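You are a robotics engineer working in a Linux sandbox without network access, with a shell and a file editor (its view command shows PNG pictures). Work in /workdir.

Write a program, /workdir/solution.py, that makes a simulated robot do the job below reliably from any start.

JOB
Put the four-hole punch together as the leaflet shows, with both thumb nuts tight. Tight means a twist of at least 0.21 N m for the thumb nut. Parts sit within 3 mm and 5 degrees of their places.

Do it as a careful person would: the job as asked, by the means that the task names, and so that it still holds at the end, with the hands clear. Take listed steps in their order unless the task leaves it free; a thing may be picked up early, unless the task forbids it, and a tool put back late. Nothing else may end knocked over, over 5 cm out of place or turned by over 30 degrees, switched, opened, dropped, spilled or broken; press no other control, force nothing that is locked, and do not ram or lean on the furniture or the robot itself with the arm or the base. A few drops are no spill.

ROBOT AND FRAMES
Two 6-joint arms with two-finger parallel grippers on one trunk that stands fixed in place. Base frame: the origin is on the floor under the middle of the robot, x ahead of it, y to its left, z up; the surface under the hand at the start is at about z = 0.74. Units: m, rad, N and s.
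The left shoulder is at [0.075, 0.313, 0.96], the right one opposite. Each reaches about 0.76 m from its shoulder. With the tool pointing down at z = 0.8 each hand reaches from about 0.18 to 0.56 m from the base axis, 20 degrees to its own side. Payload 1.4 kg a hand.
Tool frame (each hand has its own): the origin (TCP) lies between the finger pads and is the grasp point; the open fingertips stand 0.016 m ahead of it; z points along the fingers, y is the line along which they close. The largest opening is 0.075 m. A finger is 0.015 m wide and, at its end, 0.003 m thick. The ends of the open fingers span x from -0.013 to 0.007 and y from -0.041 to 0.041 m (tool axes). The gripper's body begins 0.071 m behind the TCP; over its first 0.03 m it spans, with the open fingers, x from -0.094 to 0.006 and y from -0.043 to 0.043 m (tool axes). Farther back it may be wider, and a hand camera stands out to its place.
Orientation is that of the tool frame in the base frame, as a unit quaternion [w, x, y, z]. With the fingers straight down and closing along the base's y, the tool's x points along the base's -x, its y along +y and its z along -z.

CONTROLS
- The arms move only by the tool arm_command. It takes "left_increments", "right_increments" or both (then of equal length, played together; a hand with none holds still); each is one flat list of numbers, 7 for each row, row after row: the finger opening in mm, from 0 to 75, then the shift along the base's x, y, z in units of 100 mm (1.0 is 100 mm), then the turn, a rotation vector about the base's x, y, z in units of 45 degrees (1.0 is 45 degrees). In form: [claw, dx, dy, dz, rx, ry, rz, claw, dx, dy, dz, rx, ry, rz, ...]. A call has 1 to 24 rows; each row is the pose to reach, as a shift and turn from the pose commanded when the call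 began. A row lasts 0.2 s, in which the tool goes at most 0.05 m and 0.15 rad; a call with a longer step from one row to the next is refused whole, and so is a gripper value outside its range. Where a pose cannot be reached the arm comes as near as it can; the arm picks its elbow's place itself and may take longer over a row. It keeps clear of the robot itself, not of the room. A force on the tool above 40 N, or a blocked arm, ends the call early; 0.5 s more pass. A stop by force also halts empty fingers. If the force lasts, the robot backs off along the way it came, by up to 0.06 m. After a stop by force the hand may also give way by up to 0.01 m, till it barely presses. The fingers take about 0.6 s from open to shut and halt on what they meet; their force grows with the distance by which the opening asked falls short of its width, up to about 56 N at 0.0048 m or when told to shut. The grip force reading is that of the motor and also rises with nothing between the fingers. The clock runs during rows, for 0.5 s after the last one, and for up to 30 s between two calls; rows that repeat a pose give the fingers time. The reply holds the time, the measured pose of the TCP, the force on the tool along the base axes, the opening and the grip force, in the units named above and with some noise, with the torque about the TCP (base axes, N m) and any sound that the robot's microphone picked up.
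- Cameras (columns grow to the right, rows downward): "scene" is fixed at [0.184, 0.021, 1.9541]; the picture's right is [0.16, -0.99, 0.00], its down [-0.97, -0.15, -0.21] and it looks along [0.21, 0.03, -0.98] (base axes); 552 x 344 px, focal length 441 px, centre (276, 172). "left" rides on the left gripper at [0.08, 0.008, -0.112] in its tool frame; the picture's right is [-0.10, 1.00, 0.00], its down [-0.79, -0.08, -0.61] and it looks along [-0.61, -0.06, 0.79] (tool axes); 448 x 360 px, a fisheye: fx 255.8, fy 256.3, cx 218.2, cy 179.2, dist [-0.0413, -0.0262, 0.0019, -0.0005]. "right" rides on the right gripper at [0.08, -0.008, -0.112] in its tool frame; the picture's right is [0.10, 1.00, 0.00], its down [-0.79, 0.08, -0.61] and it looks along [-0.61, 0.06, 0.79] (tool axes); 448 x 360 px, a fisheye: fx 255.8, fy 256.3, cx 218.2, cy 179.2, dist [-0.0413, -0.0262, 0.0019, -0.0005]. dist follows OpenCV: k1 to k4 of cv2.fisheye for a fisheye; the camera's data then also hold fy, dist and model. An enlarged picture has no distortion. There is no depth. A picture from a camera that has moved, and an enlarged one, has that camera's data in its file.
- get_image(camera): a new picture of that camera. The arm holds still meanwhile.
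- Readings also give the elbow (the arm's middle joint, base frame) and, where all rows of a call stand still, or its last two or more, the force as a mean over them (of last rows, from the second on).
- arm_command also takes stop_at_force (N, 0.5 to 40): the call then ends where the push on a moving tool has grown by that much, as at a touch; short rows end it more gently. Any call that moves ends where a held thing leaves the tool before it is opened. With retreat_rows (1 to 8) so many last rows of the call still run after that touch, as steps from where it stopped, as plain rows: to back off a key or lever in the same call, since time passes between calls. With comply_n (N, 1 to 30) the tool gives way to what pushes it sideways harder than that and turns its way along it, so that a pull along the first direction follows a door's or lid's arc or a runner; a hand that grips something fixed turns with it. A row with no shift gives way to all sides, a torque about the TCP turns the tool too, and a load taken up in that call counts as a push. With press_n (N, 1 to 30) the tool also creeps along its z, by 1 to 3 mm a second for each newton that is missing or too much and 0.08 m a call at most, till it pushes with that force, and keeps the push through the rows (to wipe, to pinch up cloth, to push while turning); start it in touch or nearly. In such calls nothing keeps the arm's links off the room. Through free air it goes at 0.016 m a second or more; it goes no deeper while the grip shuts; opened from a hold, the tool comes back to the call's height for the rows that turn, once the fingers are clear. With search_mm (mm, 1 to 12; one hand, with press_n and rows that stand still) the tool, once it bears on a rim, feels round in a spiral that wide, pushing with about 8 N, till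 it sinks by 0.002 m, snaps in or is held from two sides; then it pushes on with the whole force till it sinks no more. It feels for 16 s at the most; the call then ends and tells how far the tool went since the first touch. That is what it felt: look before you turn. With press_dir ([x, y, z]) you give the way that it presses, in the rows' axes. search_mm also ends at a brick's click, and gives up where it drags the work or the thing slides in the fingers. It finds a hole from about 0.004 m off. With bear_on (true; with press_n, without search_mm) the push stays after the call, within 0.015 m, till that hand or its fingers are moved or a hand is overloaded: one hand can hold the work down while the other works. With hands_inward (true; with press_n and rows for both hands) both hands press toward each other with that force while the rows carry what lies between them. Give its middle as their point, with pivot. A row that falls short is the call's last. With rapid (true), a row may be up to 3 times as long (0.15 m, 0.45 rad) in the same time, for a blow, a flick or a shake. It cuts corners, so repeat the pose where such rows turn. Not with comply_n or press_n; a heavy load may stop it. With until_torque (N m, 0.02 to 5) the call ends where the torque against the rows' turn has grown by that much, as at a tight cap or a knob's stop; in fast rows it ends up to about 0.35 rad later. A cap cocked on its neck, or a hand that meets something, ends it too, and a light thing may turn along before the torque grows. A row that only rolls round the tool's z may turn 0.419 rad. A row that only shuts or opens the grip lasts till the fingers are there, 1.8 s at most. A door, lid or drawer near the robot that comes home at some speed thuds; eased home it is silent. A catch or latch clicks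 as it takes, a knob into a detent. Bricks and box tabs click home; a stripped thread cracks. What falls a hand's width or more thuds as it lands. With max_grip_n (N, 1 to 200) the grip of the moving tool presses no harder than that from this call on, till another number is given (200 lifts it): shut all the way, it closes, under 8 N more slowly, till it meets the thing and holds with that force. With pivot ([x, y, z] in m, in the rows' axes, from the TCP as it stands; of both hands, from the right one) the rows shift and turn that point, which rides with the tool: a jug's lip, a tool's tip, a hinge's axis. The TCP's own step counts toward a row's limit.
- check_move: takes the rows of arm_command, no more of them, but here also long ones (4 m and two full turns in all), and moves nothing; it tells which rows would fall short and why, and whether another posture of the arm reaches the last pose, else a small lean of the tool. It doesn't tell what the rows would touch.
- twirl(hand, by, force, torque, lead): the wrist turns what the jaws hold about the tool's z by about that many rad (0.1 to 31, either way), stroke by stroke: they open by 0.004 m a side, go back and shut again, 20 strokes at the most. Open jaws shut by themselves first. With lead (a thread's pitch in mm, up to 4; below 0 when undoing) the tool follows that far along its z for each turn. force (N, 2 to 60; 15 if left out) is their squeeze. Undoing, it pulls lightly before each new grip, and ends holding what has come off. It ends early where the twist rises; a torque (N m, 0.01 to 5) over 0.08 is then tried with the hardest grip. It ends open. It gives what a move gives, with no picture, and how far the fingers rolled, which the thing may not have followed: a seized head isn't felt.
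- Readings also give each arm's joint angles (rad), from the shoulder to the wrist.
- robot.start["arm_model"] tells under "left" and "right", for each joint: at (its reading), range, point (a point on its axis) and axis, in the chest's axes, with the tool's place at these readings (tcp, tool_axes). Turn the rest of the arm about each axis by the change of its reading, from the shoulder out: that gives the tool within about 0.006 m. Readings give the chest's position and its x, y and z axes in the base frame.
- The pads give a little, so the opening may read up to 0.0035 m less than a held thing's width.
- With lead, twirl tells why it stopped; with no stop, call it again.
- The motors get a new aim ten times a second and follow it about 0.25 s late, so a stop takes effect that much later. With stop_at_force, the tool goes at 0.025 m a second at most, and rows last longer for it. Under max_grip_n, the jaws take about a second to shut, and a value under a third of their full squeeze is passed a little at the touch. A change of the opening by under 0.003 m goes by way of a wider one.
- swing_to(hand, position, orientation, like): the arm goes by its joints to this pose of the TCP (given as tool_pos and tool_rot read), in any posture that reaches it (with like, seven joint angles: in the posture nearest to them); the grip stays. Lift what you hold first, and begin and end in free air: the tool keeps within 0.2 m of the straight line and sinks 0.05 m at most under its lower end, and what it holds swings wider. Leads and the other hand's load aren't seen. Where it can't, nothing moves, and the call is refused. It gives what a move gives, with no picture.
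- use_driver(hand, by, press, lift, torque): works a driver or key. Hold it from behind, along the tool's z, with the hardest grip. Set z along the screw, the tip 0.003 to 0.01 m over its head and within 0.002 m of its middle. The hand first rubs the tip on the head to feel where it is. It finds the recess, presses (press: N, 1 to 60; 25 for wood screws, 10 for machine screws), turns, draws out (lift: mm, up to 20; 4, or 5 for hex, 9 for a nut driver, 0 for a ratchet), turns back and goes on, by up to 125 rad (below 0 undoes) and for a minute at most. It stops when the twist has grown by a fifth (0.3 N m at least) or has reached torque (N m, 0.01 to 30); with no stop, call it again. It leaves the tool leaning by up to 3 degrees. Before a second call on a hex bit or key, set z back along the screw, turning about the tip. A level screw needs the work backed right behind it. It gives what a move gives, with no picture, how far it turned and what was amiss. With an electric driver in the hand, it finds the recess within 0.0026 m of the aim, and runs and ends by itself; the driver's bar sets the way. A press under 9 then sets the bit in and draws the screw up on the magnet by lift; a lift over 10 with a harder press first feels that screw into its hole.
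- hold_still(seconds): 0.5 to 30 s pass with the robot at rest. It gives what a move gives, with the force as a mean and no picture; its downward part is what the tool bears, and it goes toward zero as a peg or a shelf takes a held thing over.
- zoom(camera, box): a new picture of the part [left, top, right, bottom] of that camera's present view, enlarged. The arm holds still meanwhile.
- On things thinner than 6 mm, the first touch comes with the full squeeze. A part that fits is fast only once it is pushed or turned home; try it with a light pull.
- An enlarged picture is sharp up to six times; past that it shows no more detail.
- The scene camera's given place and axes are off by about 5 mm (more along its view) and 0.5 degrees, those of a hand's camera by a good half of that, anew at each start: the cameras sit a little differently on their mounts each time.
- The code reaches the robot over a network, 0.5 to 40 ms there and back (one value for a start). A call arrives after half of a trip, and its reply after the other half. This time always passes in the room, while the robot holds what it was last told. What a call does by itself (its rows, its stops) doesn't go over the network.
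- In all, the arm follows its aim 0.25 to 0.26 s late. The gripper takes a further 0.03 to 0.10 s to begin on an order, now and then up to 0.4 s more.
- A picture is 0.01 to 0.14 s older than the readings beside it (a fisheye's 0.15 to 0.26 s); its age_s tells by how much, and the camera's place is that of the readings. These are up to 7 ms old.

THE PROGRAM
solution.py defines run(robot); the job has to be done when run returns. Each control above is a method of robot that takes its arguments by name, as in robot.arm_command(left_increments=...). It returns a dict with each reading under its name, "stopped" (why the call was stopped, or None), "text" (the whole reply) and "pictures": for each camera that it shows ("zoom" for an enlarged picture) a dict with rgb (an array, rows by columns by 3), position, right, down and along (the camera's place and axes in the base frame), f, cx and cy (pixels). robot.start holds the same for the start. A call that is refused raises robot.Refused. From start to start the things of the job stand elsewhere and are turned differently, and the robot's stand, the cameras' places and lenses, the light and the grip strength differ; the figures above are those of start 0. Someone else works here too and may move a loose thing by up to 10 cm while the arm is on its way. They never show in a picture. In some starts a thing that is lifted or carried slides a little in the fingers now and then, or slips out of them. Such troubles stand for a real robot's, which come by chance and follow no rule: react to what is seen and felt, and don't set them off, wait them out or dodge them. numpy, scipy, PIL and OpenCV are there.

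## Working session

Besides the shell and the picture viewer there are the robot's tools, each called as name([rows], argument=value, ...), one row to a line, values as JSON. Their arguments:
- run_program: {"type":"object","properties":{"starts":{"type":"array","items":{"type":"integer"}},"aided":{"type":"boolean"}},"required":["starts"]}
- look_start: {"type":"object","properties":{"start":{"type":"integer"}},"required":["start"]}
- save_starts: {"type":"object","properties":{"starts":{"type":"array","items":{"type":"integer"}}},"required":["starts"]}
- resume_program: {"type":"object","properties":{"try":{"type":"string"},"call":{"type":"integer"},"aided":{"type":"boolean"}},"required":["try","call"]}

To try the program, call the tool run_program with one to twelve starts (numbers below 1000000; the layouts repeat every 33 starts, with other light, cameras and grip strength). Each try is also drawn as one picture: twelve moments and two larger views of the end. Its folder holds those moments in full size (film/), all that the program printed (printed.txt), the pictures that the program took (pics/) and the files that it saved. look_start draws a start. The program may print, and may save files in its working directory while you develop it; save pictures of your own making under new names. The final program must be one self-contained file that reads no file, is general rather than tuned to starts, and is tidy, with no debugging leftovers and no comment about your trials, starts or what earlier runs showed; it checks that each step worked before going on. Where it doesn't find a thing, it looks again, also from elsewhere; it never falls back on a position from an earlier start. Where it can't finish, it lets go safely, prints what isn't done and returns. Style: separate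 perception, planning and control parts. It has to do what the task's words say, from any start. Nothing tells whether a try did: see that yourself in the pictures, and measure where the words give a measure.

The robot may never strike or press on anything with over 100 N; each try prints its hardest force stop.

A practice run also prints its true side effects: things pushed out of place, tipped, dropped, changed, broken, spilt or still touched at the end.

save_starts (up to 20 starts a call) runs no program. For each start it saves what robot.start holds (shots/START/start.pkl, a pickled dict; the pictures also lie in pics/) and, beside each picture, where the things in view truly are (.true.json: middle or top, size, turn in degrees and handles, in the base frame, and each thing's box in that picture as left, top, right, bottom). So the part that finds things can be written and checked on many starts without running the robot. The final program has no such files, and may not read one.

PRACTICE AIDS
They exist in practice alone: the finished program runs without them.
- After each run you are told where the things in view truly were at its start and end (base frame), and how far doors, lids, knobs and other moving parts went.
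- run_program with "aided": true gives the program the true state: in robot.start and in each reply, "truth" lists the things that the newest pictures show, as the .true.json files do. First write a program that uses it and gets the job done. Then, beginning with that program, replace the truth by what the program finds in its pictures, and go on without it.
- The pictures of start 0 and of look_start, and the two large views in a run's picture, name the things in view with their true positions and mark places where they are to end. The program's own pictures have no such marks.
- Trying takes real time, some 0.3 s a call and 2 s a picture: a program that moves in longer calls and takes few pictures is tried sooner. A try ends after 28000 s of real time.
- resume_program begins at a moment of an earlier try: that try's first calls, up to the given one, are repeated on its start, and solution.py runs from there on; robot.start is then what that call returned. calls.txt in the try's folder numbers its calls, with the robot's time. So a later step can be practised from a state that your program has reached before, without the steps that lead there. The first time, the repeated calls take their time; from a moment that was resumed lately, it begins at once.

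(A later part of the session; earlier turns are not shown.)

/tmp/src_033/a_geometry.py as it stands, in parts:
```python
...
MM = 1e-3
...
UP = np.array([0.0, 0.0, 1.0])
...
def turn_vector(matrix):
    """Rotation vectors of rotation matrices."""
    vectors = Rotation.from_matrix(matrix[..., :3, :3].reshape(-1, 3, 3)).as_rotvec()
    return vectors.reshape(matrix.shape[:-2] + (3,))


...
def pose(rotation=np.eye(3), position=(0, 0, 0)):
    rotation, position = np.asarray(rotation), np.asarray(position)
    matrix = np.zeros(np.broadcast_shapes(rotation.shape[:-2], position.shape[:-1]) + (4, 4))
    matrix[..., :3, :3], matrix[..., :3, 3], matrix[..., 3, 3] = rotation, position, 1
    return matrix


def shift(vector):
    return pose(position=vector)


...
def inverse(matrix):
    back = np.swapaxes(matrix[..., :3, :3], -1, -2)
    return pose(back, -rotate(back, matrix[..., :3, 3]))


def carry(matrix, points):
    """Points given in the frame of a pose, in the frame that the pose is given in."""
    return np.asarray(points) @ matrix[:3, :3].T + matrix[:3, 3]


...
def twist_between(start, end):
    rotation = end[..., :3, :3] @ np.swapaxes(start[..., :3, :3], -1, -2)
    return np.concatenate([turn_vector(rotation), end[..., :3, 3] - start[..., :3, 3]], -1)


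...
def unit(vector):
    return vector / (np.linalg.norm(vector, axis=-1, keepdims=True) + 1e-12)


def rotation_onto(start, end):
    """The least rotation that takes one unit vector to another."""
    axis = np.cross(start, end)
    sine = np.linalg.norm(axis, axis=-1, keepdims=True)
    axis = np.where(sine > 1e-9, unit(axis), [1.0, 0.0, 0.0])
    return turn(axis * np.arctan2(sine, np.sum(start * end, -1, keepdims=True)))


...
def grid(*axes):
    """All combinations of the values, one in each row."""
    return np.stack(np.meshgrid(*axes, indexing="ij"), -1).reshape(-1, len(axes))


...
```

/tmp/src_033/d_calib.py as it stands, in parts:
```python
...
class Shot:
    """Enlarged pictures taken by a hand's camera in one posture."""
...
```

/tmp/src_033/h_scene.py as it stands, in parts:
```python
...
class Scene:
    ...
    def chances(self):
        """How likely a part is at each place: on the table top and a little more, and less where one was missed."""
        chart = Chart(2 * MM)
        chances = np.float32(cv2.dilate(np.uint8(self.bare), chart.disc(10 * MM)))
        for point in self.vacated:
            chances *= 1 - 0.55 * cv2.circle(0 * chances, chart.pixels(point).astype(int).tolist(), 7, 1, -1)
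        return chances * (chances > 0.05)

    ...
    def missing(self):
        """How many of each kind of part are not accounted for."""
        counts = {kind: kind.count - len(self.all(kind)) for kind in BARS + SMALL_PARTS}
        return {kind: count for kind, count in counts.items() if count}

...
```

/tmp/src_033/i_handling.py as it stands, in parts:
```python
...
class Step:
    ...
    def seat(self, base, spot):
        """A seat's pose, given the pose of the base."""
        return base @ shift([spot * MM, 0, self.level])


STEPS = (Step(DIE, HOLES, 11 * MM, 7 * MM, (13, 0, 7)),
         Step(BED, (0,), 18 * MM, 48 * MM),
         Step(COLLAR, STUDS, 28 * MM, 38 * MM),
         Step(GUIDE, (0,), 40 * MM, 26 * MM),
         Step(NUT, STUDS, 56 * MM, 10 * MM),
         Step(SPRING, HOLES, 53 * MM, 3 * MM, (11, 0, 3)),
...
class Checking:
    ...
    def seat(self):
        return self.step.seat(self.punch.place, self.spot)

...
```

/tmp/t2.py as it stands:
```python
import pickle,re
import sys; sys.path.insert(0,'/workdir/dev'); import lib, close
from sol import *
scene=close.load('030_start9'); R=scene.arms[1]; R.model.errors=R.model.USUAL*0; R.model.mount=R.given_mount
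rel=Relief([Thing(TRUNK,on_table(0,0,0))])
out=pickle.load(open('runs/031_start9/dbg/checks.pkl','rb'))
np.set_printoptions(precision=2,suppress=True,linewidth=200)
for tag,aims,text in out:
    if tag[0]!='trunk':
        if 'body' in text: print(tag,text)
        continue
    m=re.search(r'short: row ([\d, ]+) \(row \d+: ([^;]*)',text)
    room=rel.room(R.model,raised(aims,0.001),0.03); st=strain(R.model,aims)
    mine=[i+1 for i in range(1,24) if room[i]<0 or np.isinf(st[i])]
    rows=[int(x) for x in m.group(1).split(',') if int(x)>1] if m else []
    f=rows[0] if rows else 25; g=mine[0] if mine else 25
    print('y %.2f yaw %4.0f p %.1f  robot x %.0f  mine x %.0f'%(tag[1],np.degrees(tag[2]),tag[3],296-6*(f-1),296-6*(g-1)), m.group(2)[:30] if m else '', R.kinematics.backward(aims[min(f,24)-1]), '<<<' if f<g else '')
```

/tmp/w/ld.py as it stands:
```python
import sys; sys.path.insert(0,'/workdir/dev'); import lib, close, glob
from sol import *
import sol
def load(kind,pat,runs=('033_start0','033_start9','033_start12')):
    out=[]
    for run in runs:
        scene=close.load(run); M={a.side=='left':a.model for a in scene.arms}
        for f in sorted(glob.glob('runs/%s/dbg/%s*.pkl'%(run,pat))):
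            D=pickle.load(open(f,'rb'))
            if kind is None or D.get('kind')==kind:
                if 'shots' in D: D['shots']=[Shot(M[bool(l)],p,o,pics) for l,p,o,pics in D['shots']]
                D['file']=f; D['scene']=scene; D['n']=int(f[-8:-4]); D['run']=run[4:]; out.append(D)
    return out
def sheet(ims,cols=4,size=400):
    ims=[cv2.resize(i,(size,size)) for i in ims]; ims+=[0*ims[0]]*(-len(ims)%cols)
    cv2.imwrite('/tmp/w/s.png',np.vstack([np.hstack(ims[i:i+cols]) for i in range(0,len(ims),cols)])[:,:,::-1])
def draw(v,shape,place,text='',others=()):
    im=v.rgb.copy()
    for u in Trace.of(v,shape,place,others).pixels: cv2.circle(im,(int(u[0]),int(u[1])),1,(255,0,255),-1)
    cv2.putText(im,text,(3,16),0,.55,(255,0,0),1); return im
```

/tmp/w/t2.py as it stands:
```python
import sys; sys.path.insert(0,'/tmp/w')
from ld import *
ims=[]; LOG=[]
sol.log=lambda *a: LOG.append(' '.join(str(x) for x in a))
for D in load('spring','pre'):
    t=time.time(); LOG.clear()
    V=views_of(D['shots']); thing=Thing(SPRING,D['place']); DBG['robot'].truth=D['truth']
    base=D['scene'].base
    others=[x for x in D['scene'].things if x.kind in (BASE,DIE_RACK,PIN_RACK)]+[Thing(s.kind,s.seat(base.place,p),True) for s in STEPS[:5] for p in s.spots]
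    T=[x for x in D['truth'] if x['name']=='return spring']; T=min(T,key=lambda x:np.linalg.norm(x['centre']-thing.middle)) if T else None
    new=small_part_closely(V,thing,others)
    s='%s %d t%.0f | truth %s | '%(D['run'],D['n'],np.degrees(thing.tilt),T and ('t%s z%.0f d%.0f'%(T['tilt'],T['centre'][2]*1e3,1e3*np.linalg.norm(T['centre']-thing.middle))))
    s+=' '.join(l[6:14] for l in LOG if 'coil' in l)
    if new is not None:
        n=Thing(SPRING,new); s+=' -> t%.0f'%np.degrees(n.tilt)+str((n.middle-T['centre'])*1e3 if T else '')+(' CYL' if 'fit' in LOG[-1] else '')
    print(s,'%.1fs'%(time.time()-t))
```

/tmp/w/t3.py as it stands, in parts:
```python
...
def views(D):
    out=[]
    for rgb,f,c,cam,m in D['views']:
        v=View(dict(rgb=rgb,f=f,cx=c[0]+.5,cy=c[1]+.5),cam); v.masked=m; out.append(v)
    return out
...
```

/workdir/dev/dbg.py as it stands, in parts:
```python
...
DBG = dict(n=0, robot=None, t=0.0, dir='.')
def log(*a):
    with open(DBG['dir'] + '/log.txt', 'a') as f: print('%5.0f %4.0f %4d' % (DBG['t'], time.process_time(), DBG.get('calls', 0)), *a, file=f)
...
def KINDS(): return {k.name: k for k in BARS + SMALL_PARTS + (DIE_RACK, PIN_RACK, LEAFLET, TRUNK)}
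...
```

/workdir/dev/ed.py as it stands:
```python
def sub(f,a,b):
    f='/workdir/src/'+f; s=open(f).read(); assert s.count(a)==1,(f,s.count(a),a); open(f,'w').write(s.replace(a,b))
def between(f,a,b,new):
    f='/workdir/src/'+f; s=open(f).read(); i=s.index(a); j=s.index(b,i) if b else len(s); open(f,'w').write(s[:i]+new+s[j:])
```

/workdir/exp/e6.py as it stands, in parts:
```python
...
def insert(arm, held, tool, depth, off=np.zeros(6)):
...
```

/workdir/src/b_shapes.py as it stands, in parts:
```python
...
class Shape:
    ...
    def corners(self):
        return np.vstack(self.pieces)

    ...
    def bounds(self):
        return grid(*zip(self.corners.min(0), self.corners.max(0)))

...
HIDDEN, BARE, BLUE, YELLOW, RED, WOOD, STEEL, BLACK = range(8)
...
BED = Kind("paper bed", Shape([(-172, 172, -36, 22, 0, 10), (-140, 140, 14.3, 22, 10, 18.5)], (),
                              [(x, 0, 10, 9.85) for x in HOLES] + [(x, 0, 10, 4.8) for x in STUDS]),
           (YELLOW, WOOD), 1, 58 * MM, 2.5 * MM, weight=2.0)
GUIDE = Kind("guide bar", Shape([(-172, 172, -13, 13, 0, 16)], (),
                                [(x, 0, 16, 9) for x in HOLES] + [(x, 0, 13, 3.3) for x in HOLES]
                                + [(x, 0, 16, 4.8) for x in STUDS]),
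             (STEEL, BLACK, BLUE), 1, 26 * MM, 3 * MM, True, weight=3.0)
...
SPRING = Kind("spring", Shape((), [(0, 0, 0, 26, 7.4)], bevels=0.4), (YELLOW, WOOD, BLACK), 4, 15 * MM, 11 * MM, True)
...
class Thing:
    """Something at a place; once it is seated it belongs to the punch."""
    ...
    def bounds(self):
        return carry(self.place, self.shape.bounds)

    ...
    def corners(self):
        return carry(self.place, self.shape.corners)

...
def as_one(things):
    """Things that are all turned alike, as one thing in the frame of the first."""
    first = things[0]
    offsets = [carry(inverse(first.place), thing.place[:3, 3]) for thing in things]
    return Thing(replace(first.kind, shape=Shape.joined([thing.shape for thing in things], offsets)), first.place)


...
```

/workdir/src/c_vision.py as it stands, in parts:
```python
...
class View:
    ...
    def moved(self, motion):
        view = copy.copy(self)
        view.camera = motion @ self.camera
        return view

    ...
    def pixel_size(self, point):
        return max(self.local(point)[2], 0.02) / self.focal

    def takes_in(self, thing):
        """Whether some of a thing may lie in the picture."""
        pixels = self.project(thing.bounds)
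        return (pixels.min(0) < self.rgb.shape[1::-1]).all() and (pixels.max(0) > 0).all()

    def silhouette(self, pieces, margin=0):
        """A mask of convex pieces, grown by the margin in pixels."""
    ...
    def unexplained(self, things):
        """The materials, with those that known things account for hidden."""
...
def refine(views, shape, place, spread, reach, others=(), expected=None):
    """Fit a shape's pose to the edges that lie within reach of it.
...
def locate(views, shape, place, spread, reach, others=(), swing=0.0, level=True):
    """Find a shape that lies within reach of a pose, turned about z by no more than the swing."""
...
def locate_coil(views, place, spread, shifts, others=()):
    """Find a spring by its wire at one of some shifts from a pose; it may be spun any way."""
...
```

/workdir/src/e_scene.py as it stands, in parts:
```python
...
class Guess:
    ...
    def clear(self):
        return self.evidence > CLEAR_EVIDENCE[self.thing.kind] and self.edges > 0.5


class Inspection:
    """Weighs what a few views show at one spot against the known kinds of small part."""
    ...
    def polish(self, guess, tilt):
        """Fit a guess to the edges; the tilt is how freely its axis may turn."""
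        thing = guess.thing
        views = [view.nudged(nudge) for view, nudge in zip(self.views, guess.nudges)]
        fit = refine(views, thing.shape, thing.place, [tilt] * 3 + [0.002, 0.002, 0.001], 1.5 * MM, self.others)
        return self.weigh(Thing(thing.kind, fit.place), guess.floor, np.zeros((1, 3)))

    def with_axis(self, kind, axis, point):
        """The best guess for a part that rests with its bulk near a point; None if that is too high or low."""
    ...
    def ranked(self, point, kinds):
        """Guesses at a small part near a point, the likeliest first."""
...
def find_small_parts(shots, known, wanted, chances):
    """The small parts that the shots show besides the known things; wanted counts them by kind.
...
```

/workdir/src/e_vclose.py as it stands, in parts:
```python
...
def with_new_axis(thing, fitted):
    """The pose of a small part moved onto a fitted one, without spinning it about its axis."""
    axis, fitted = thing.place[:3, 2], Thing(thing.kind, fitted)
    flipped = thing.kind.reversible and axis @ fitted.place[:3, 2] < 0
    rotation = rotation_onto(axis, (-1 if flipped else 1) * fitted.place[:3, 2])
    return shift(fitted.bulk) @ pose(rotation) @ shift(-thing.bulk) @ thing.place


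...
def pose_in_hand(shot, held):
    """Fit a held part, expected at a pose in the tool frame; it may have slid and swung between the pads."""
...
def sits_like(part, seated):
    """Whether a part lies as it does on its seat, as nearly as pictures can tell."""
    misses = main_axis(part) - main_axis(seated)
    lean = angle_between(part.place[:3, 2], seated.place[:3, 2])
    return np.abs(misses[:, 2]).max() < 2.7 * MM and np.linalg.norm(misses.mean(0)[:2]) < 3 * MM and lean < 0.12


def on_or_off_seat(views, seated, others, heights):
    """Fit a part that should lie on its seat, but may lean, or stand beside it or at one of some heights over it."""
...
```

```bash
cd /workdir; cat > /tmp/w/e4.py <<'EOF'
import sys; sys.path.insert(0,'/workdir/dev')
from ed import *
between('e_vclose.py','def spring_closely','def bar_closely','''def close_guesses(views, thing, others):
    """Guesses at a loose small part in close views: as it was thought to lie, and then in all ways."""
    inspection = Inspection(views, others, [thing.corners[:, 2].min() - MM])
    guess = inspection.with_axis(thing.kind, thing.place[:3, 2], thing.bulk)
    if guess:
        yield inspection.polish(guess, 0.15 if abs(thing.place[2, 2]) < 0.99 else 0.01)
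    guesses = inspection.ranked(thing.bulk, [thing.kind])
    if guesses and guesses[0].plausible and np.linalg.norm(guesses[0].thing.bulk - thing.bulk) > 5 * MM:
        guesses = inspection.ranked(guesses[0].thing.bulk, [thing.kind])
    yield from guesses


def spring_near(view, spring, others):
    """Fit a spring by its wire near a pose; one that nearly lies or stands is taken to do so."""
    axis, steps = spring.place[:3, 2], np.arange(-14, 15) * 0.5 * MM
    flat = unit(axis * [1, 1, 0]) if abs(axis[2]) < 0.2 else np.sign(axis[2]) * UP if abs(axis[2]) > 0.995 else axis
    place = shift(spring.bulk) @ pose(rotation_onto(axis, flat)) @ shift(-spring.bulk) @ spring.place
    lean = 0.05 if flat is axis else 0.01
    return locate_coil([view], place, [lean, lean, 0.1, 0.001, 0.001, 0.0003], grid(steps, steps, [0]), others)


def spring_closely(views, thing, others):
    """The pose of a loose spring, as the last of some close views shows it; None if it isn't there."""
    fits = []
    for spring in itertools.chain((guess.thing for guess in close_guesses(views, thing, others)), [thing]):
        fits.append(spring_near(views[-1], spring, others))
        log(' coil t%.0f %.2f' % (np.degrees(spring.tilt), fits[-1].share), (fits[-1].place - spring.place)[:3, 3] * 1e3)  #DBG
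        if fits[-1].share > 0.8:
            break
    fit = max(fits, key=lambda fit: fit.share)
    return with_new_axis(thing, fit.place) if fit.share > 0.53 else None


def small_part_closely(views, thing, others):
    """The pose of a loose small part, as the last of some close views shows it; None if it isn't there."""
    if thing.kind is SPRING:
        return spring_closely(views, thing, others)
    guesses = close_guesses(views, thing, others)
    guess = next(guesses, None)
    if guess: log(' close %.0f c%.2f e%.2f' % (guess.evidence, guess.colour, guess.edges), np.array(guess.nudges).ravel())  #DBG
    if guess and not guess.clear:
        guess = max([guess, *guesses], key=lambda guess: guess.evidence)
        log(' identify t%.0f %.0f c%.2f e%.2f' % (np.degrees(guess.thing.tilt), guess.evidence, guess.colour, guess.edges))  #DBG
    if not (guess and guess.plausible):
        return None
    fit = refine(views[-1:], thing.shape, guess.thing.place, [0.01] * 3 + [0.003, 0.003, 0.001], 2 * MM, others)
    log(' fit %.2f' % fit.share, twist_between(guess.thing.place, fit.place) * 1e3)  #DBG
    return with_new_axis(thing, fit.place)


''')
EOF
python3 /tmp/w/e4.py; OMP_NUM_THREADS=1 python3 /tmp/w/t2.py | awk '{print}' | grep -E " (136|143|156|162|141|187|203|238|242|161|128|138) "
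cat > /tmp/w/t4.py <<'EOF'
import sys; sys.path.insert(0,'/tmp/w')
from ld import *
import os
sol.show=lambda *a:0
for D in load('spring','held'):
    run=D['file'].split('/')[1]; first=os.path.exists('runs/%s/dbg/pre%04d.pkl'%(run,D['n']-1))
    if first: held=Thing(SPRING,D['place']); h0=Thing(SPRING,D['place']); print(); print(D['run'],D['n'],end=' ')
    f=pose_in_hand(D['shots'][0],held); held.place=f.place
    print('%.2f'%f.share,np.r_[((held.bulk-h0.bulk)*1e3)[[0,2]], np.degrees(turn_vector(rotation_onto(h0.place[:3,2],held.place[:3,2]))[1])],end=' ')
EOF
OMP_NUM_THREADS=1 python3 /tmp/w/t4.py
```

```text
start0 136 t13 | truth t16 z808 d5 | t12 0.89 -> t16[ 1.1 -0.5  2.5] 0.5s
start0 143 t0 | truth t0 z753 d1 | t0 0.86  -> t1[-0.5 -2.9  0.3] 0.5s
start0 156 t92 | truth t90 z747 d3 | t93 0.52 t91 0.85 -> t90[ 0.6 -5.8  1.5] 2.0s
start9 128 t15 | truth t20 z808 d4 | t16 0.80 -> t17[ 2.  -1.8  2. ] 0.6s
start9 156 t0 | truth t90 z747 d28 | t0 0.30  t0 0.30  t0 0.10  1.5s
start9 161 t89 | truth t90 z747 d3 | t91 0.88 -> t90[1.5 1.8 0.3] 0.5s
start9 162 t88 | truth t90 z747 d2 | t92 0.74 t0 0.51  t88 0.74 -> t90[-1.9  4.8 -0. ] 1.5s
start12 138 t11 | truth t12 z807 d3 | t11 0.80 -> t11[0.6 2.5 2.4] 0.7s
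start12 141 t0 | truth t0 z753 d52 | t0 0.18  t0 0.18  t95 0.23 t29 0.21 t25 0.11 t103 0.2 t0 0.18  3.0s
start12 143 t0 | truth t12 z807 d4 | t0 0.72  t0 0.71  t27 0.55 t20 0.78 t26 0.69 t26 0.44 t0 0.70  -> t19[0.4 2.1 2.2] 4.7s
start12 161 t16 | truth t13 z807 d3 | t14 0.88 -> t13[-1.5  1.2  3. ] 0.7s
start12 187 t89 | truth t90 z747 d1 | t89 0.55 t91 0.55 t0 0.47  t96 0.80 t17 0.52 t100 0.7 t89 0.44 -> t89[-0.9  0.9 -0.9] 3.8s
start12 203 t84 | truth t180 z753 d14 | t84 0.47 t1 0.90  -> t1[ 1.5  5.9 -1. ] 1.2s
start12 238 t0 | truth t90 z747 d21 | t0 0.42  t79 0.55 t74 0.46 t0 0.42  t101 0.5 t104 0.4 t0 0.18  -> t90[ 1.  -0.6  3.2] 3.3s
start12 242 t95 | truth t90 z747 d4 | t89 0.64 t91 0.73 t90 0.71 t0 0.39  t23 0.55 t16 0.47 t95 0.65 -> t90[ 1.5 -3.2  0.7] 4.8s

start0 90 0.92 [0.5 0.2 0.1] 0.97 [0.6 0.1 0.3] 0.97 [ 0.6 -0.   0.4] 0.93 [ 0.7 -0.1  0.4] 
start0 99 0.88 [ 0.  -0.  -0.1] 0.89 [ 0.1 -0.  -0.1] 0.91 [ 0.3  0.  -0.1] 0.89 [ 0.3  0.  -0.1] 
start0 106 0.84 [1.1 0.7 0.1] 0.90 [1.6 1.1 0.1] 
start0 117 0.93 [-0.6 -0.4 -0.1] 0.90 [-0.6 -0.4  0. ] 
start0 128 0.91 [-0.2 -0.2  0.1] 0.91 [-0.7 -0.6 -0.1] 
start0 137 0.90 [-1.2 -0.8  0.2] 0.90 [-1.1 -0.8  0.2] 
start0 144 0.78 [4.  2.5 0.1] 0.81 [ 4.3  2.6 -0.1] 0.82 [ 3.7  2.2 -0.2] 0.83 [ 4.5  2.5 -0.3] 0.83 [ 4.2  2.3 -0.1] 
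start0 157 0.98 [ 0.3  0.1 -0.1] 0.93 [ 0.3  0.1 -0. ] 
start0 168 0.92 [ 0.4  0.3 -0. ] 0.94 [0.5 0.3 0.1] 
start9 104 0.93 [-0.  -0.2  0.4] 0.93 [ 0.3 -0.2  0.4] 
start9 111 0.95 [ 0.2 -0.1  0.1] 0.93 [ 0.3 -0.2  0.2] 0.92 [ 0.4 -0.3  0.2] 
start9 120 0.92 [-0.5 -0.4 -0.3] 0.90 [-0.5 -0.5 -0.4] 
start9 132 0.85 [-0.4 -0.4  0.1] 0.91 [ 0.  -0.3  0.2] 0.92 [ 0.1 -0.3  0.3] 0.93 [ 0.1 -0.4  0.3] 0.92 [ 0.1 -0.5  0.3] 0.92 [ 0.2 -0.6  0.3] 0.94 [ 0.2 -0.7  0.3] 0.91 [ 0.3 -0.7  0.3] 
start9 150 0.97 [-1.4 -1.   0.2] 0.89 [-1.6 -1.2  0.4] 0.91 [-1.2 -0.9  0.8] 0.94 [-1.4 -1.1  1.1] 
start9 163 0.93 [-0.6 -0.4 -0.2] 0.92 [-0.4 -0.3 -0.3] 
start12 130 0.94 [-1.1 -0.8  0.4] 0.93 [-1.  -1.   0.7] 
start12 144 0.86 [ 0.   0.  -0.1] 0.88 [0.2 0.1 0. ] 
start12 151 0.95 [ 0.  -0.1  0. ] 0.92 [ 0.1 -0.1 -0.2] 0.95 [ 0.1 -0.2 -0.2] 
start12 165 0.91 [-0.9 -0.5  0. ] 0.89 [-0.5 -0.2  0.4] 
start12 176 0.97 [-0.  -0.2 -0.4] 0.93 [-0.4 -0.5 -0.5] 
start12 195 0.95 [0.8 0.4 0.2] 0.95 [0.8 0.4 0.5] 0.97 [0.8 0.4 0.7] 0.98 [0.4 0.3 0.9] 
start12 204 0.53 [1.4 0.9 0. ] 0.64 [ -0.7  -0.5 -17.5] 0.64 [ -0.3  -0.2 -17.5] 0.67 [  0.5   0.3 -17.4] 0.62 [ -2.5  -1.7 -17.4] 0.61 [ -1.8  -1.2 -17.3] 0.65 [ -2.7  -1.7 -17.3] 0.59 [  0.3   0.3 -17.4] 
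start12 220 0.88 [-0.5 -0.4 -0.1] 0.93 [ 0.1 -0.2 -0.2] 
start12 232 0.95 [1.6 1.1 0.2] 0.88 [1.5 1.1 0.3] 0.91 [1.5 1.1 0.4] 0.91 [1.4 1.  0. ] 
start12 243 0.94 [-0.5 -0.4 -0.2] 0.96 [-0.4 -0.3 -0.6] 0.93 [-0.2 -0.2 -0.9] 
start12 256 0.93 [-0.5 -0.4 -0.4] 0.92 [-0.5 -0.4 -0.7] 0.93 [-0.4 -0.4 -1.1] 0.95 [-0.4 -0.4 -1.8] 
start12 268 0.85 [1.5 0.9 0.1] 0.85 [1.2 0.8 0.4] 
```

```bash
cd /workdir; cat > /tmp/w/e5.py <<'EOF'
import sys; sys.path.insert(0,'/workdir/dev')
from ed import *
between('c_vision.py','    def unexplained(self, things):','    @cached_property\n    def smooth','''    def unexplained(self, things):
        """The materials, with those that known things account for hidden; the guide bar's top covers the bed."""
        materials = self.materials.copy()
        tops = [thing.bounds[1::2] for thing in things if thing.kind is GUIDE and thing.seated]
        for thing in things:
            if thing.kind.materials == (WOOD,) or not self.takes_in(thing):
                continue
            margin = min(2.5 * MM / self.pixel_size(thing.middle), 10) + 1
            covered = self.silhouette(thing.pieces, margin)
            if thing.kind is BED and tops:
                covered &= ~ndimage.minimum_filter(self.silhouette(tops), 2 * int(margin) + 1)
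            own = np.isin(np.arange(8), thing.kind.materials + (BARE,))
            materials[covered] = np.where(own, HIDDEN, np.arange(8))[materials[covered]]
        return materials

''')
EOF
python3 /tmp/w/e5.py
cat > /tmp/w/t5.py <<'EOF'
import sys; sys.path.insert(0,'/tmp/w')
from ld import *
LOG=[]
sol.log=lambda *a: LOG.append(' '.join(str(x) for x in a))
K=KINDS()
import itertools
for run in sys.argv[1:]:
  scene=close.load(run); M={a.side=='left':a.model for a in scene.arms}
  for f in sorted(glob.glob('runs/%s/dbg/search*.pkl'%run))[:9]:
    D=pickle.load(open(f,'rb')); shots=[Shot(M[bool(l)],p,o,pics) for l,p,o,pics in D['shots']]
    scene.things=[Thing(K[n],p,s) for n,p,s in D['things']]; LOG.clear(); t=time.time()
    if SPRING not in scene.missing(): continue
    found=find_small_parts(shots,scene.things,scene.missing(),scene.chances())
    print(f[-25:],len(shots),{k.name:v for k,v in scene.missing().items()},[(x.kind.name,x.middle*1e3,round(np.degrees(x.tilt))) for x in found],'%.0fs'%(time.time()-t))
    print('   truth',[(np.array(x['centre'])*1e3,x['tilt']) for x in D['truth'] if x['name']=='return spring' and x['centre'][2]>.76])
    for l in LOG[:3]: print('      ',l[:170])
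EOF
OMP_NUM_THREADS=1 python3 /tmp/w/t5.py 033_start0 033_start12
```

```text
start0/dbg/search0097.pkl 12 {'spring': 1} [('spring', array([346.4,  20.9, 751.9]), 0)] 4s
   truth []
       blob 0.59 [346.  25.   6.] 4 OK spring t0 245 c0.45 e0.58 | spring t10 69 c0.41 e0.59 | spring t2 54 c0.40 e0.56
start0/dbg/search0114.pkl 12 {'spring': 1} [('spring', array([473.1, 157.3, 803.3]), 85)] 4s
   truth [(array([473., 159., 803.]), 90)]
       blob 0.72 [475. 157.  61.] 4 OK spring t85 167 c0.41 e0.31 | spring t91 161 c0.39 e0.29 | spring t0 98 c0.28 e0.15
start0/dbg/search0115.pkl 24 {'spring': 1} [('spring', array([473.4, 157.6, 803.1]), 94)] 10s
   truth [(array([473., 159., 803.]), 90)]
       blob 0.72 [475. 160.  61.] 4 OK spring t94 149 c0.40 e0.32 | spring t86 142 c0.39 e0.32 | spring t90 130 c0.35 e0.25
       blob 0.50 [478. 217.  31.] 4 -- spring t0 -8 c-0.00 e0.17 | spring t25 -17 c0.00 e0.25 | spring t25 -18 c0.00 e0.26
       blob 0.45 [487.  76.  31.] 4 -- spring t0 0 c0.00 e0.46 | spring t81 -14 c0.00 e0.49 | spring t90 -14 c0.00 e0.47
start0/dbg/search0125.pkl 12 {'spring': 2} [('spring', array([546.6, 182. , 746.1]), 89), ('spring', array([473.2, 161.7, 804.4]), 91)] 8s
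   truth [(array([474., 164., 803.]), 71)]
       blob 0.68 [547. 184.   6.] 3 OK spring t89 281 c0.59 e0.52 | spring t84 273 c0.61 e0.54 | spring t97 243 c0.60 e0.55
       blob 0.65 [475. 160.  61.] 4 OK spring t91 116 c0.32 e0.28 | spring t83 112 c0.29 e0.26 | spring t90 100 c0.29 e0.24
       blob 0.46 [487.  76.  31.] 4 -- spring t0 1 c0.00 e0.52 | spring t87 -11 c0.00 e0.53 | spring t91 -12 c0.00 e0.51
start0/dbg/search0126.pkl 24 {'spring': 1} [('spring', array([471.5, 162.5, 802.8]), 87)] 12s
   truth [(array([474., 164., 803.]), 71)]
       blob 0.75 [475. 166.  61.] 4 OK spring t87 125 c0.35 e0.21 | spring t87 123 c0.37 e0.28 | spring t0 93 c0.26 e0.18
       blob 0.48 [475. 217.  31.] 4 -- spring t0 -7 c-0.00 e0.19 | spring t24 -18 c0.00 e0.26 | spring t16 -18 c0.00 e0.19
       blob 0.46 [487.  76.  31.] 4 -- spring t0 1 c0.00 e0.52 | spring t83 -14 c0.00 e0.52 | spring t90 -14 c0.00 e0.47
start0/dbg/search0153.pkl 12 {'spring': 2} [('spring', array([323.4,  45.5, 746.4]), 91)] 5s
   truth [(array([478., 170., 806.]), 0), (array([467., 131., 803.]), 90)]
       blob 0.67 [325.  46.   6.] 4 OK spring t91 245 c0.49 e0.64 | spring t91 242 c0.49 e0.64 | spring t92 235 c0.49 e0.66
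       blob 0.46 [487. 274.  50.] 2 -- spring t0 -89 c-0.15 e0.10
       blob 0.46 [487. 313.  31.] 2 -- spring t0 -52 c-0.04 e0.09
start0/dbg/search0154.pkl 24 {'spring': 1} [('spring', array([467.9, 130.7, 802.4]), 92)] 8s
   truth [(array([478., 170., 806.]), 0), (array([467., 131., 803.]), 90)]
       blob 0.68 [469. 133.  61.] 4 OK spring t92 103 c0.28 e0.34 | spring t91 102 c0.28 e0.34 | spring t90 99 c0.28 e0.31
       blob 0.39 [481.  25.  31.] 4 -- spring t0 -0 c0.00 e0.00
       blob 0.38 [472. 178.  31.] 4 -- spring t0 -1 c0.00 e0.07
start0/dbg/search0165.pkl 12 {'spring': 2} [('spring', array([550. , 170.2, 747. ]), 88)] 5s
   truth [(array([477., 170., 806.]), 0), (array([467., 131., 803.]), 90), (array([477.,  89., 806.]), 180)]
       blob 0.75 [550. 172.   6.] 4 OK spring t88 229 c0.48 e0.53 | spring t85 222 c0.49 e0.55 | spring t98 172 c0.48 e0.51
       blob 0.65 [469. 133.  61.] 4 -- spring t0 60 c0.20 e0.15
       blob 0.37 [ 484. -224.   12.] 2 -- 
start0/dbg/search0166.pkl 24 {'spring': 1} [] 6s
   truth [(array([477., 170., 806.]), 0), (array([467., 131., 803.]), 90), (array([477.,  89., 806.]), 180)]
       blob 0.69 [469. 133.  61.] 4 -- spring t92 83 c0.24 e0.29 | spring t90 68 c0.22 e0.25 | spring t89 67 c0.22 e0.24
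       blob 0.27 [ 247. -464.    6.] 4 -- spring t0 -46 c-0.03 e0.12
       blob 0.26 [478.  55.  31.] 4 -- spring t0 0 c0.00 e1.00 | spring t22 -15 c0.00 e1.00 | spring t22 -15 c0.00 e1.00
tart12/dbg/search0139.pkl 12 {'spring': 1} [('spring', array([471. , 123. , 805.8]), 0)] 5s
   truth [(array([473., 120., 807.]), 12)]
       blob 0.69 [475. 121.  61.] 4 OK spring t0 242 c0.55 e0.40 | spring t21 207 c0.49 e0.29 | spring t18 194 c0.46 e0.36
tart12/dbg/search0140.pkl 24 {'spring': 1} [('spring', array([472.4, 123.1, 806.7]), 0)] 5s
   truth [(array([473., 120., 807.]), 12)]
       blob 0.72 [475. 121.  61.] 4 OK spring t0 208 c0.52 e0.34 | spring t14 193 c0.52 e0.42 | spring t88 180 c0.46 e0.28
tart12/dbg/search0142.pkl 12 {'spring': 2} [('spring', array([465. , 290.4, 752.5]), 0), ('spring', array([471.7, 123.4, 806.2]), 0)] 5s
   truth [(array([473., 120., 807.]), 12)]
       blob 0.73 [463. 292.  12.] 4 OK spring t0 286 c0.70 e0.63
       blob 0.68 [472. 121.  61.] 4 OK spring t0 251 c0.56 e0.39 | spring t26 207 c0.49 e0.27 | spring t20 202 c0.48 e0.28
tart12/dbg/search0162.pkl 12 {'spring': 1} [('spring', array([468.7,  43.6, 805.8]), 0)] 6s
   truth [(array([473., 119., 806.]), 0), (array([469.,  40., 807.]), 13)]
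       blob 0.63 [469.  37.  61.] 4 OK spring t0 272 c0.62 e0.37 | spring t11 266 c0.68 e0.36 | spring t11 243 c0.60 e0.33
tart12/dbg/search0163.pkl 24 {'spring': 1} [('spring', array([468.9,  43.7, 805.9]), 0)] 7s
   truth [(array([473., 119., 806.]), 0), (array([469.,  40., 807.]), 13)]
       blob 0.65 [469.  37.  61.] 4 OK spring t0 239 c0.59 e0.42 | spring t16 221 c0.64 e0.42 | spring t91 196 c0.50 e0.40
```

```bash
cd /workdir; cat > /tmp/w/t6.py <<'EOF'
import sys; sys.path.insert(0,'/tmp/w')
from ld import *
import os
K=KINDS(); sol.log=lambda *a:0
for run in ['033_start0','033_start5','033_start9','033_start12']:
  R={D['n']:D for D in load(None,'ref',[run])}
  for D in load(None,'done',[run]):
    kind=K[D['kind']]
    if not kind.small or kind is SPRING: continue
    step=[s for s in STEPS if s.kind is kind][0]; refs=[R[n] for n in sorted(R) if n<D['n']][-len(D['views']):]
    out=[]
    for mode in (0,1):
        V=[]; tw=[]
        for r in refs:
            punch=as_one([Thing(K[n],p) for n,p in r['punch']]); punch.place=r['place']; part=Thing(kind,step.seat(punch.place,D['spot']))
            shot=r['shots'][0]; sp=[0.005,0.005,.0105,.007,.007,.003]
            f=locate(shot.views(),(as_one([punch,part]) if mode else punch).shape,punch.place,sp,.007,[] if mode else [part])
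            V+=[v.moved(inverse(f.place)) for v in shot.views()]
            tw.append(abs(unit(carry(inverse(f.place),shot.views()[0].eye)-step.seat(pose(),D['spot'])[:3,3])[1]))
        seated=Thing(kind,step.seat(pose(),D['spot']))
        fit=on_or_off_seat(V,seated,[Thing(punch.kind,pose())],np.arange(0,step.depth+3*MM,2*MM))
        t=twist_between(seated.place,fit.place)*1e3
        out.append('%s %.2f %s'%('YES' if sits_like(Thing(kind,fit.place),seated) else 'no ',fit.share,np.r_[np.hypot(*t[:2])/17.45,t[3:]]))
    print(D['run'],D['n'],kind.name[:6],len(refs),np.round(np.array(tw)*10),' | '.join(out))
EOF
OMP_NUM_THREADS=1 python3 /tmp/w/t6.py
```

```text
start0 8 die 2 [1. 8.] YES 0.60 [ 2.7 -1.5  0.1  1.3] | YES 0.61 [ 1.6 -0.7 -0.3  0.3]
start0 15 die 2 [3. 8.] YES 0.55 [ 1.9 -0.7 -0.3  0.1] | YES 0.58 [ 0.3  0.4 -0.3  1.4]
start0 22 die 2 [2. 8.] YES 0.45 [ 0.5  0.6 -0.7  1.3] | YES 0.59 [ 1.3  0.7 -0.2  1.1]
start0 29 die 2 [6. 9.] YES 0.66 [ 0.9 -0.1 -0.4  0.8] | YES 0.65 [ 0.9 -0.  -0.3  0.6]
start0 51 collar 2 [1. 8.] YES 0.62 [3.5 0.1 0.7 0.1] | YES 0.74 [ 1.8 -0.1  0.2  0.5]
start0 58 collar 2 [6. 9.] YES 0.81 [ 0.4  0.   0.9 -0.2] | YES 0.82 [ 0.3  0.2  0.9 -0.3]
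start0 77 thumb  2 [1. 8.] no  0.75 [ 2.1 -0.6 -0.7  6.9] | no  0.71 [ 2.1 -0.5 -0.7  7. ]
start0 79 thumb  3 [1. 8. 9.] no  0.71 [ 2.  -0.6 -0.7  6.9] | no  0.68 [ 2.  -0.6 -0.7  7. ]
start0 86 thumb  2 [3. 8.] YES 0.49 [ 6.8 -2.9 -1.3  0.1] | YES 0.50 [ 6.5 -2.9 -1.3  0.2]
start0 88 thumb  3 [3. 8. 8.] no  0.51 [2.  0.8 0.2 7.1] | no  0.52 [5.1 1.9 0.2 7. ]
start5 10 die 2 [0. 8.] YES 0.59 [ 2.5 -1.4  1.   1.1] | YES 0.64 [ 2.8 -0.7  1.3  0.4]
start5 17 die 2 [7. 9.] YES 0.51 [ 1.8  1.8  1.6 -0.3] | YES 0.67 [ 1.  -0.2 -0.7  1.5]
start5 24 die 2 [7. 9.] no  0.51 [ 1.1  0.7  3.  -0.9] | YES 0.63 [ 0.2 -0.4  1.1  0.5]
start5 26 die 3 [7. 9. 5.] YES 0.53 [ 0.6  1.   2.3 -0.9] | YES 0.62 [ 0.6 -0.2  0.7  0.5]
start5 33 die 2 [7. 9.] YES 0.66 [ 1.7 -1.  -1.5  1.1] | YES 0.59 [ 1.8 -0.7 -1.   0.8]
start5 53 collar 2 [2. 8.] YES 0.70 [ 0.8 -0.3 -0.3  0.2] | YES 0.74 [ 0.4 -0.  -0.1  0.1]
start5 60 collar 2 [5. 9.] YES 0.79 [ 0.5  0.3 -0.4 -0. ] | YES 0.79 [ 0.5  0.2 -0.2 -0. ]
start5 78 thumb  2 [3. 8.] YES 0.44 [1.1 1.  0.2 1. ] | YES 0.68 [ 0.6 -0.   0.2 -0.1]
start9 8 die 2 [2. 9.] YES 0.67 [ 0.4  0.  -0.9  0.5] | YES 0.71 [ 0.1  0.1 -0.8  0.1]
start9 15 die 2 [6. 8.] YES 0.56 [ 0.6 -0.2 -0.4  0.6] | YES 0.56 [ 0.7 -0.1 -0.5  0.6]
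start9 25 die 2 [5. 8.] YES 0.50 [ 4.5  0.8 -0.5  1.3] | YES 0.70 [ 1.6 -0.4 -0.9  1.4]
start9 32 die 2 [6. 8.] no  0.62 [ 1.5 -2.9 -2.8  3.2] | no  0.65 [ 0.8 -2.4 -2.2  2.6]
start9 34 die 3 [6. 8. 1.] YES 0.48 [ 0.5 -0.5  0.1  0.6] | YES 0.49 [ 1.6 -1.2  0.2  0.9]
start9 56 collar 2 [3. 8.] YES 0.70 [ 1.1 -0.3  0.2  0.1] | YES 0.77 [ 1.2 -0.1  0.1  0.1]
start9 63 collar 2 [5. 8.] YES 0.76 [ 0.4 -0.2 -0.1 -0.2] | YES 0.75 [ 0.5 -0.1 -0.1 -0.2]
start9 89 thumb  2 [3. 8.] YES 0.74 [ 1.2 -0.2  0.2  0.1] | YES 0.75 [ 1.1  0.  -0.1  0. ]
start9 100 thumb  2 [0. 8.] no  0.77 [ 1.3 -0.2 -0.   7.1] | no  0.76 [ 1.7 -0.1 -0.   7.2]
start9 102 thumb  3 [0. 8. 9.] no  0.72 [ 1.8 -0.1 -0.1  7.3] | no  0.72 [ 1.8 -0.  -0.1  7.4]
start12 8 die 2 [1. 9.] YES 0.62 [1.8 0.1 0.8 1.2] | YES 0.62 [1.9 0.7 0.8 0.3]
start12 15 die 2 [3. 8.] YES 0.53 [ 0.9  0.8 -0.4  0.5] | YES 0.53 [ 0.7  0.4 -0.3  0.4]
start12 22 die 2 [4. 8.] no  0.59 [ 3.7 -2.6 -2.2  2.8] | YES 0.70 [ 1.6 -0.7 -1.3  1.2]
start12 24 die 3 [4. 8. 7.] YES 0.32 [ 4.6  0.3 -1.7  1.5] | YES 0.65 [ 1.4 -1.2 -1.8  1.7]
start12 50 die 2 [1. 9.] YES 0.53 [ 0.9 -0.4 -0.6  0.7] | YES 0.74 [ 0.5 -0.  -0.5 -0.2]
start12 61 die 2 [6. 8.] no  0.63 [ 0.9 -3.7 -2.8  2.4] | YES 0.64 [ 0.3 -1.1 -0.3  1.3]
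start12 63 die 3 [6. 8. 7.] no  0.44 [ 0.8 -3.6 -2.7  2.4] | YES 0.64 [ 0.6 -0.6  0.3  0.9]
start12 70 die 2 [3. 8.] YES 0.53 [ 1.6 -0.9  0.2 -0. ] | YES 0.73 [ 0.7 -0.2 -0.3 -0. ]
start12 90 collar 2 [0. 8.] YES 0.81 [ 0.9 -0.6  0.3 -0.2] | YES 0.82 [ 0.4 -0.4  0.2 -0. ]
start12 97 collar 2 [6. 9.] YES 0.77 [ 0.7  0.3  0.4 -0.3] | YES 0.77 [ 0.6  0.2  0.3 -0.3]
start12 116 thumb  2 [3. 8.] YES 0.59 [2.3 1.8 0.1 0.5] | YES 0.74 [ 0.8  0.1 -0.3 -0. ]
start12 128 thumb  2 [1. 8.] YES 0.74 [ 1.2  0.7 -0.5  0.5] | YES 0.75 [ 1.1  0.3 -0.4  0.3]
```

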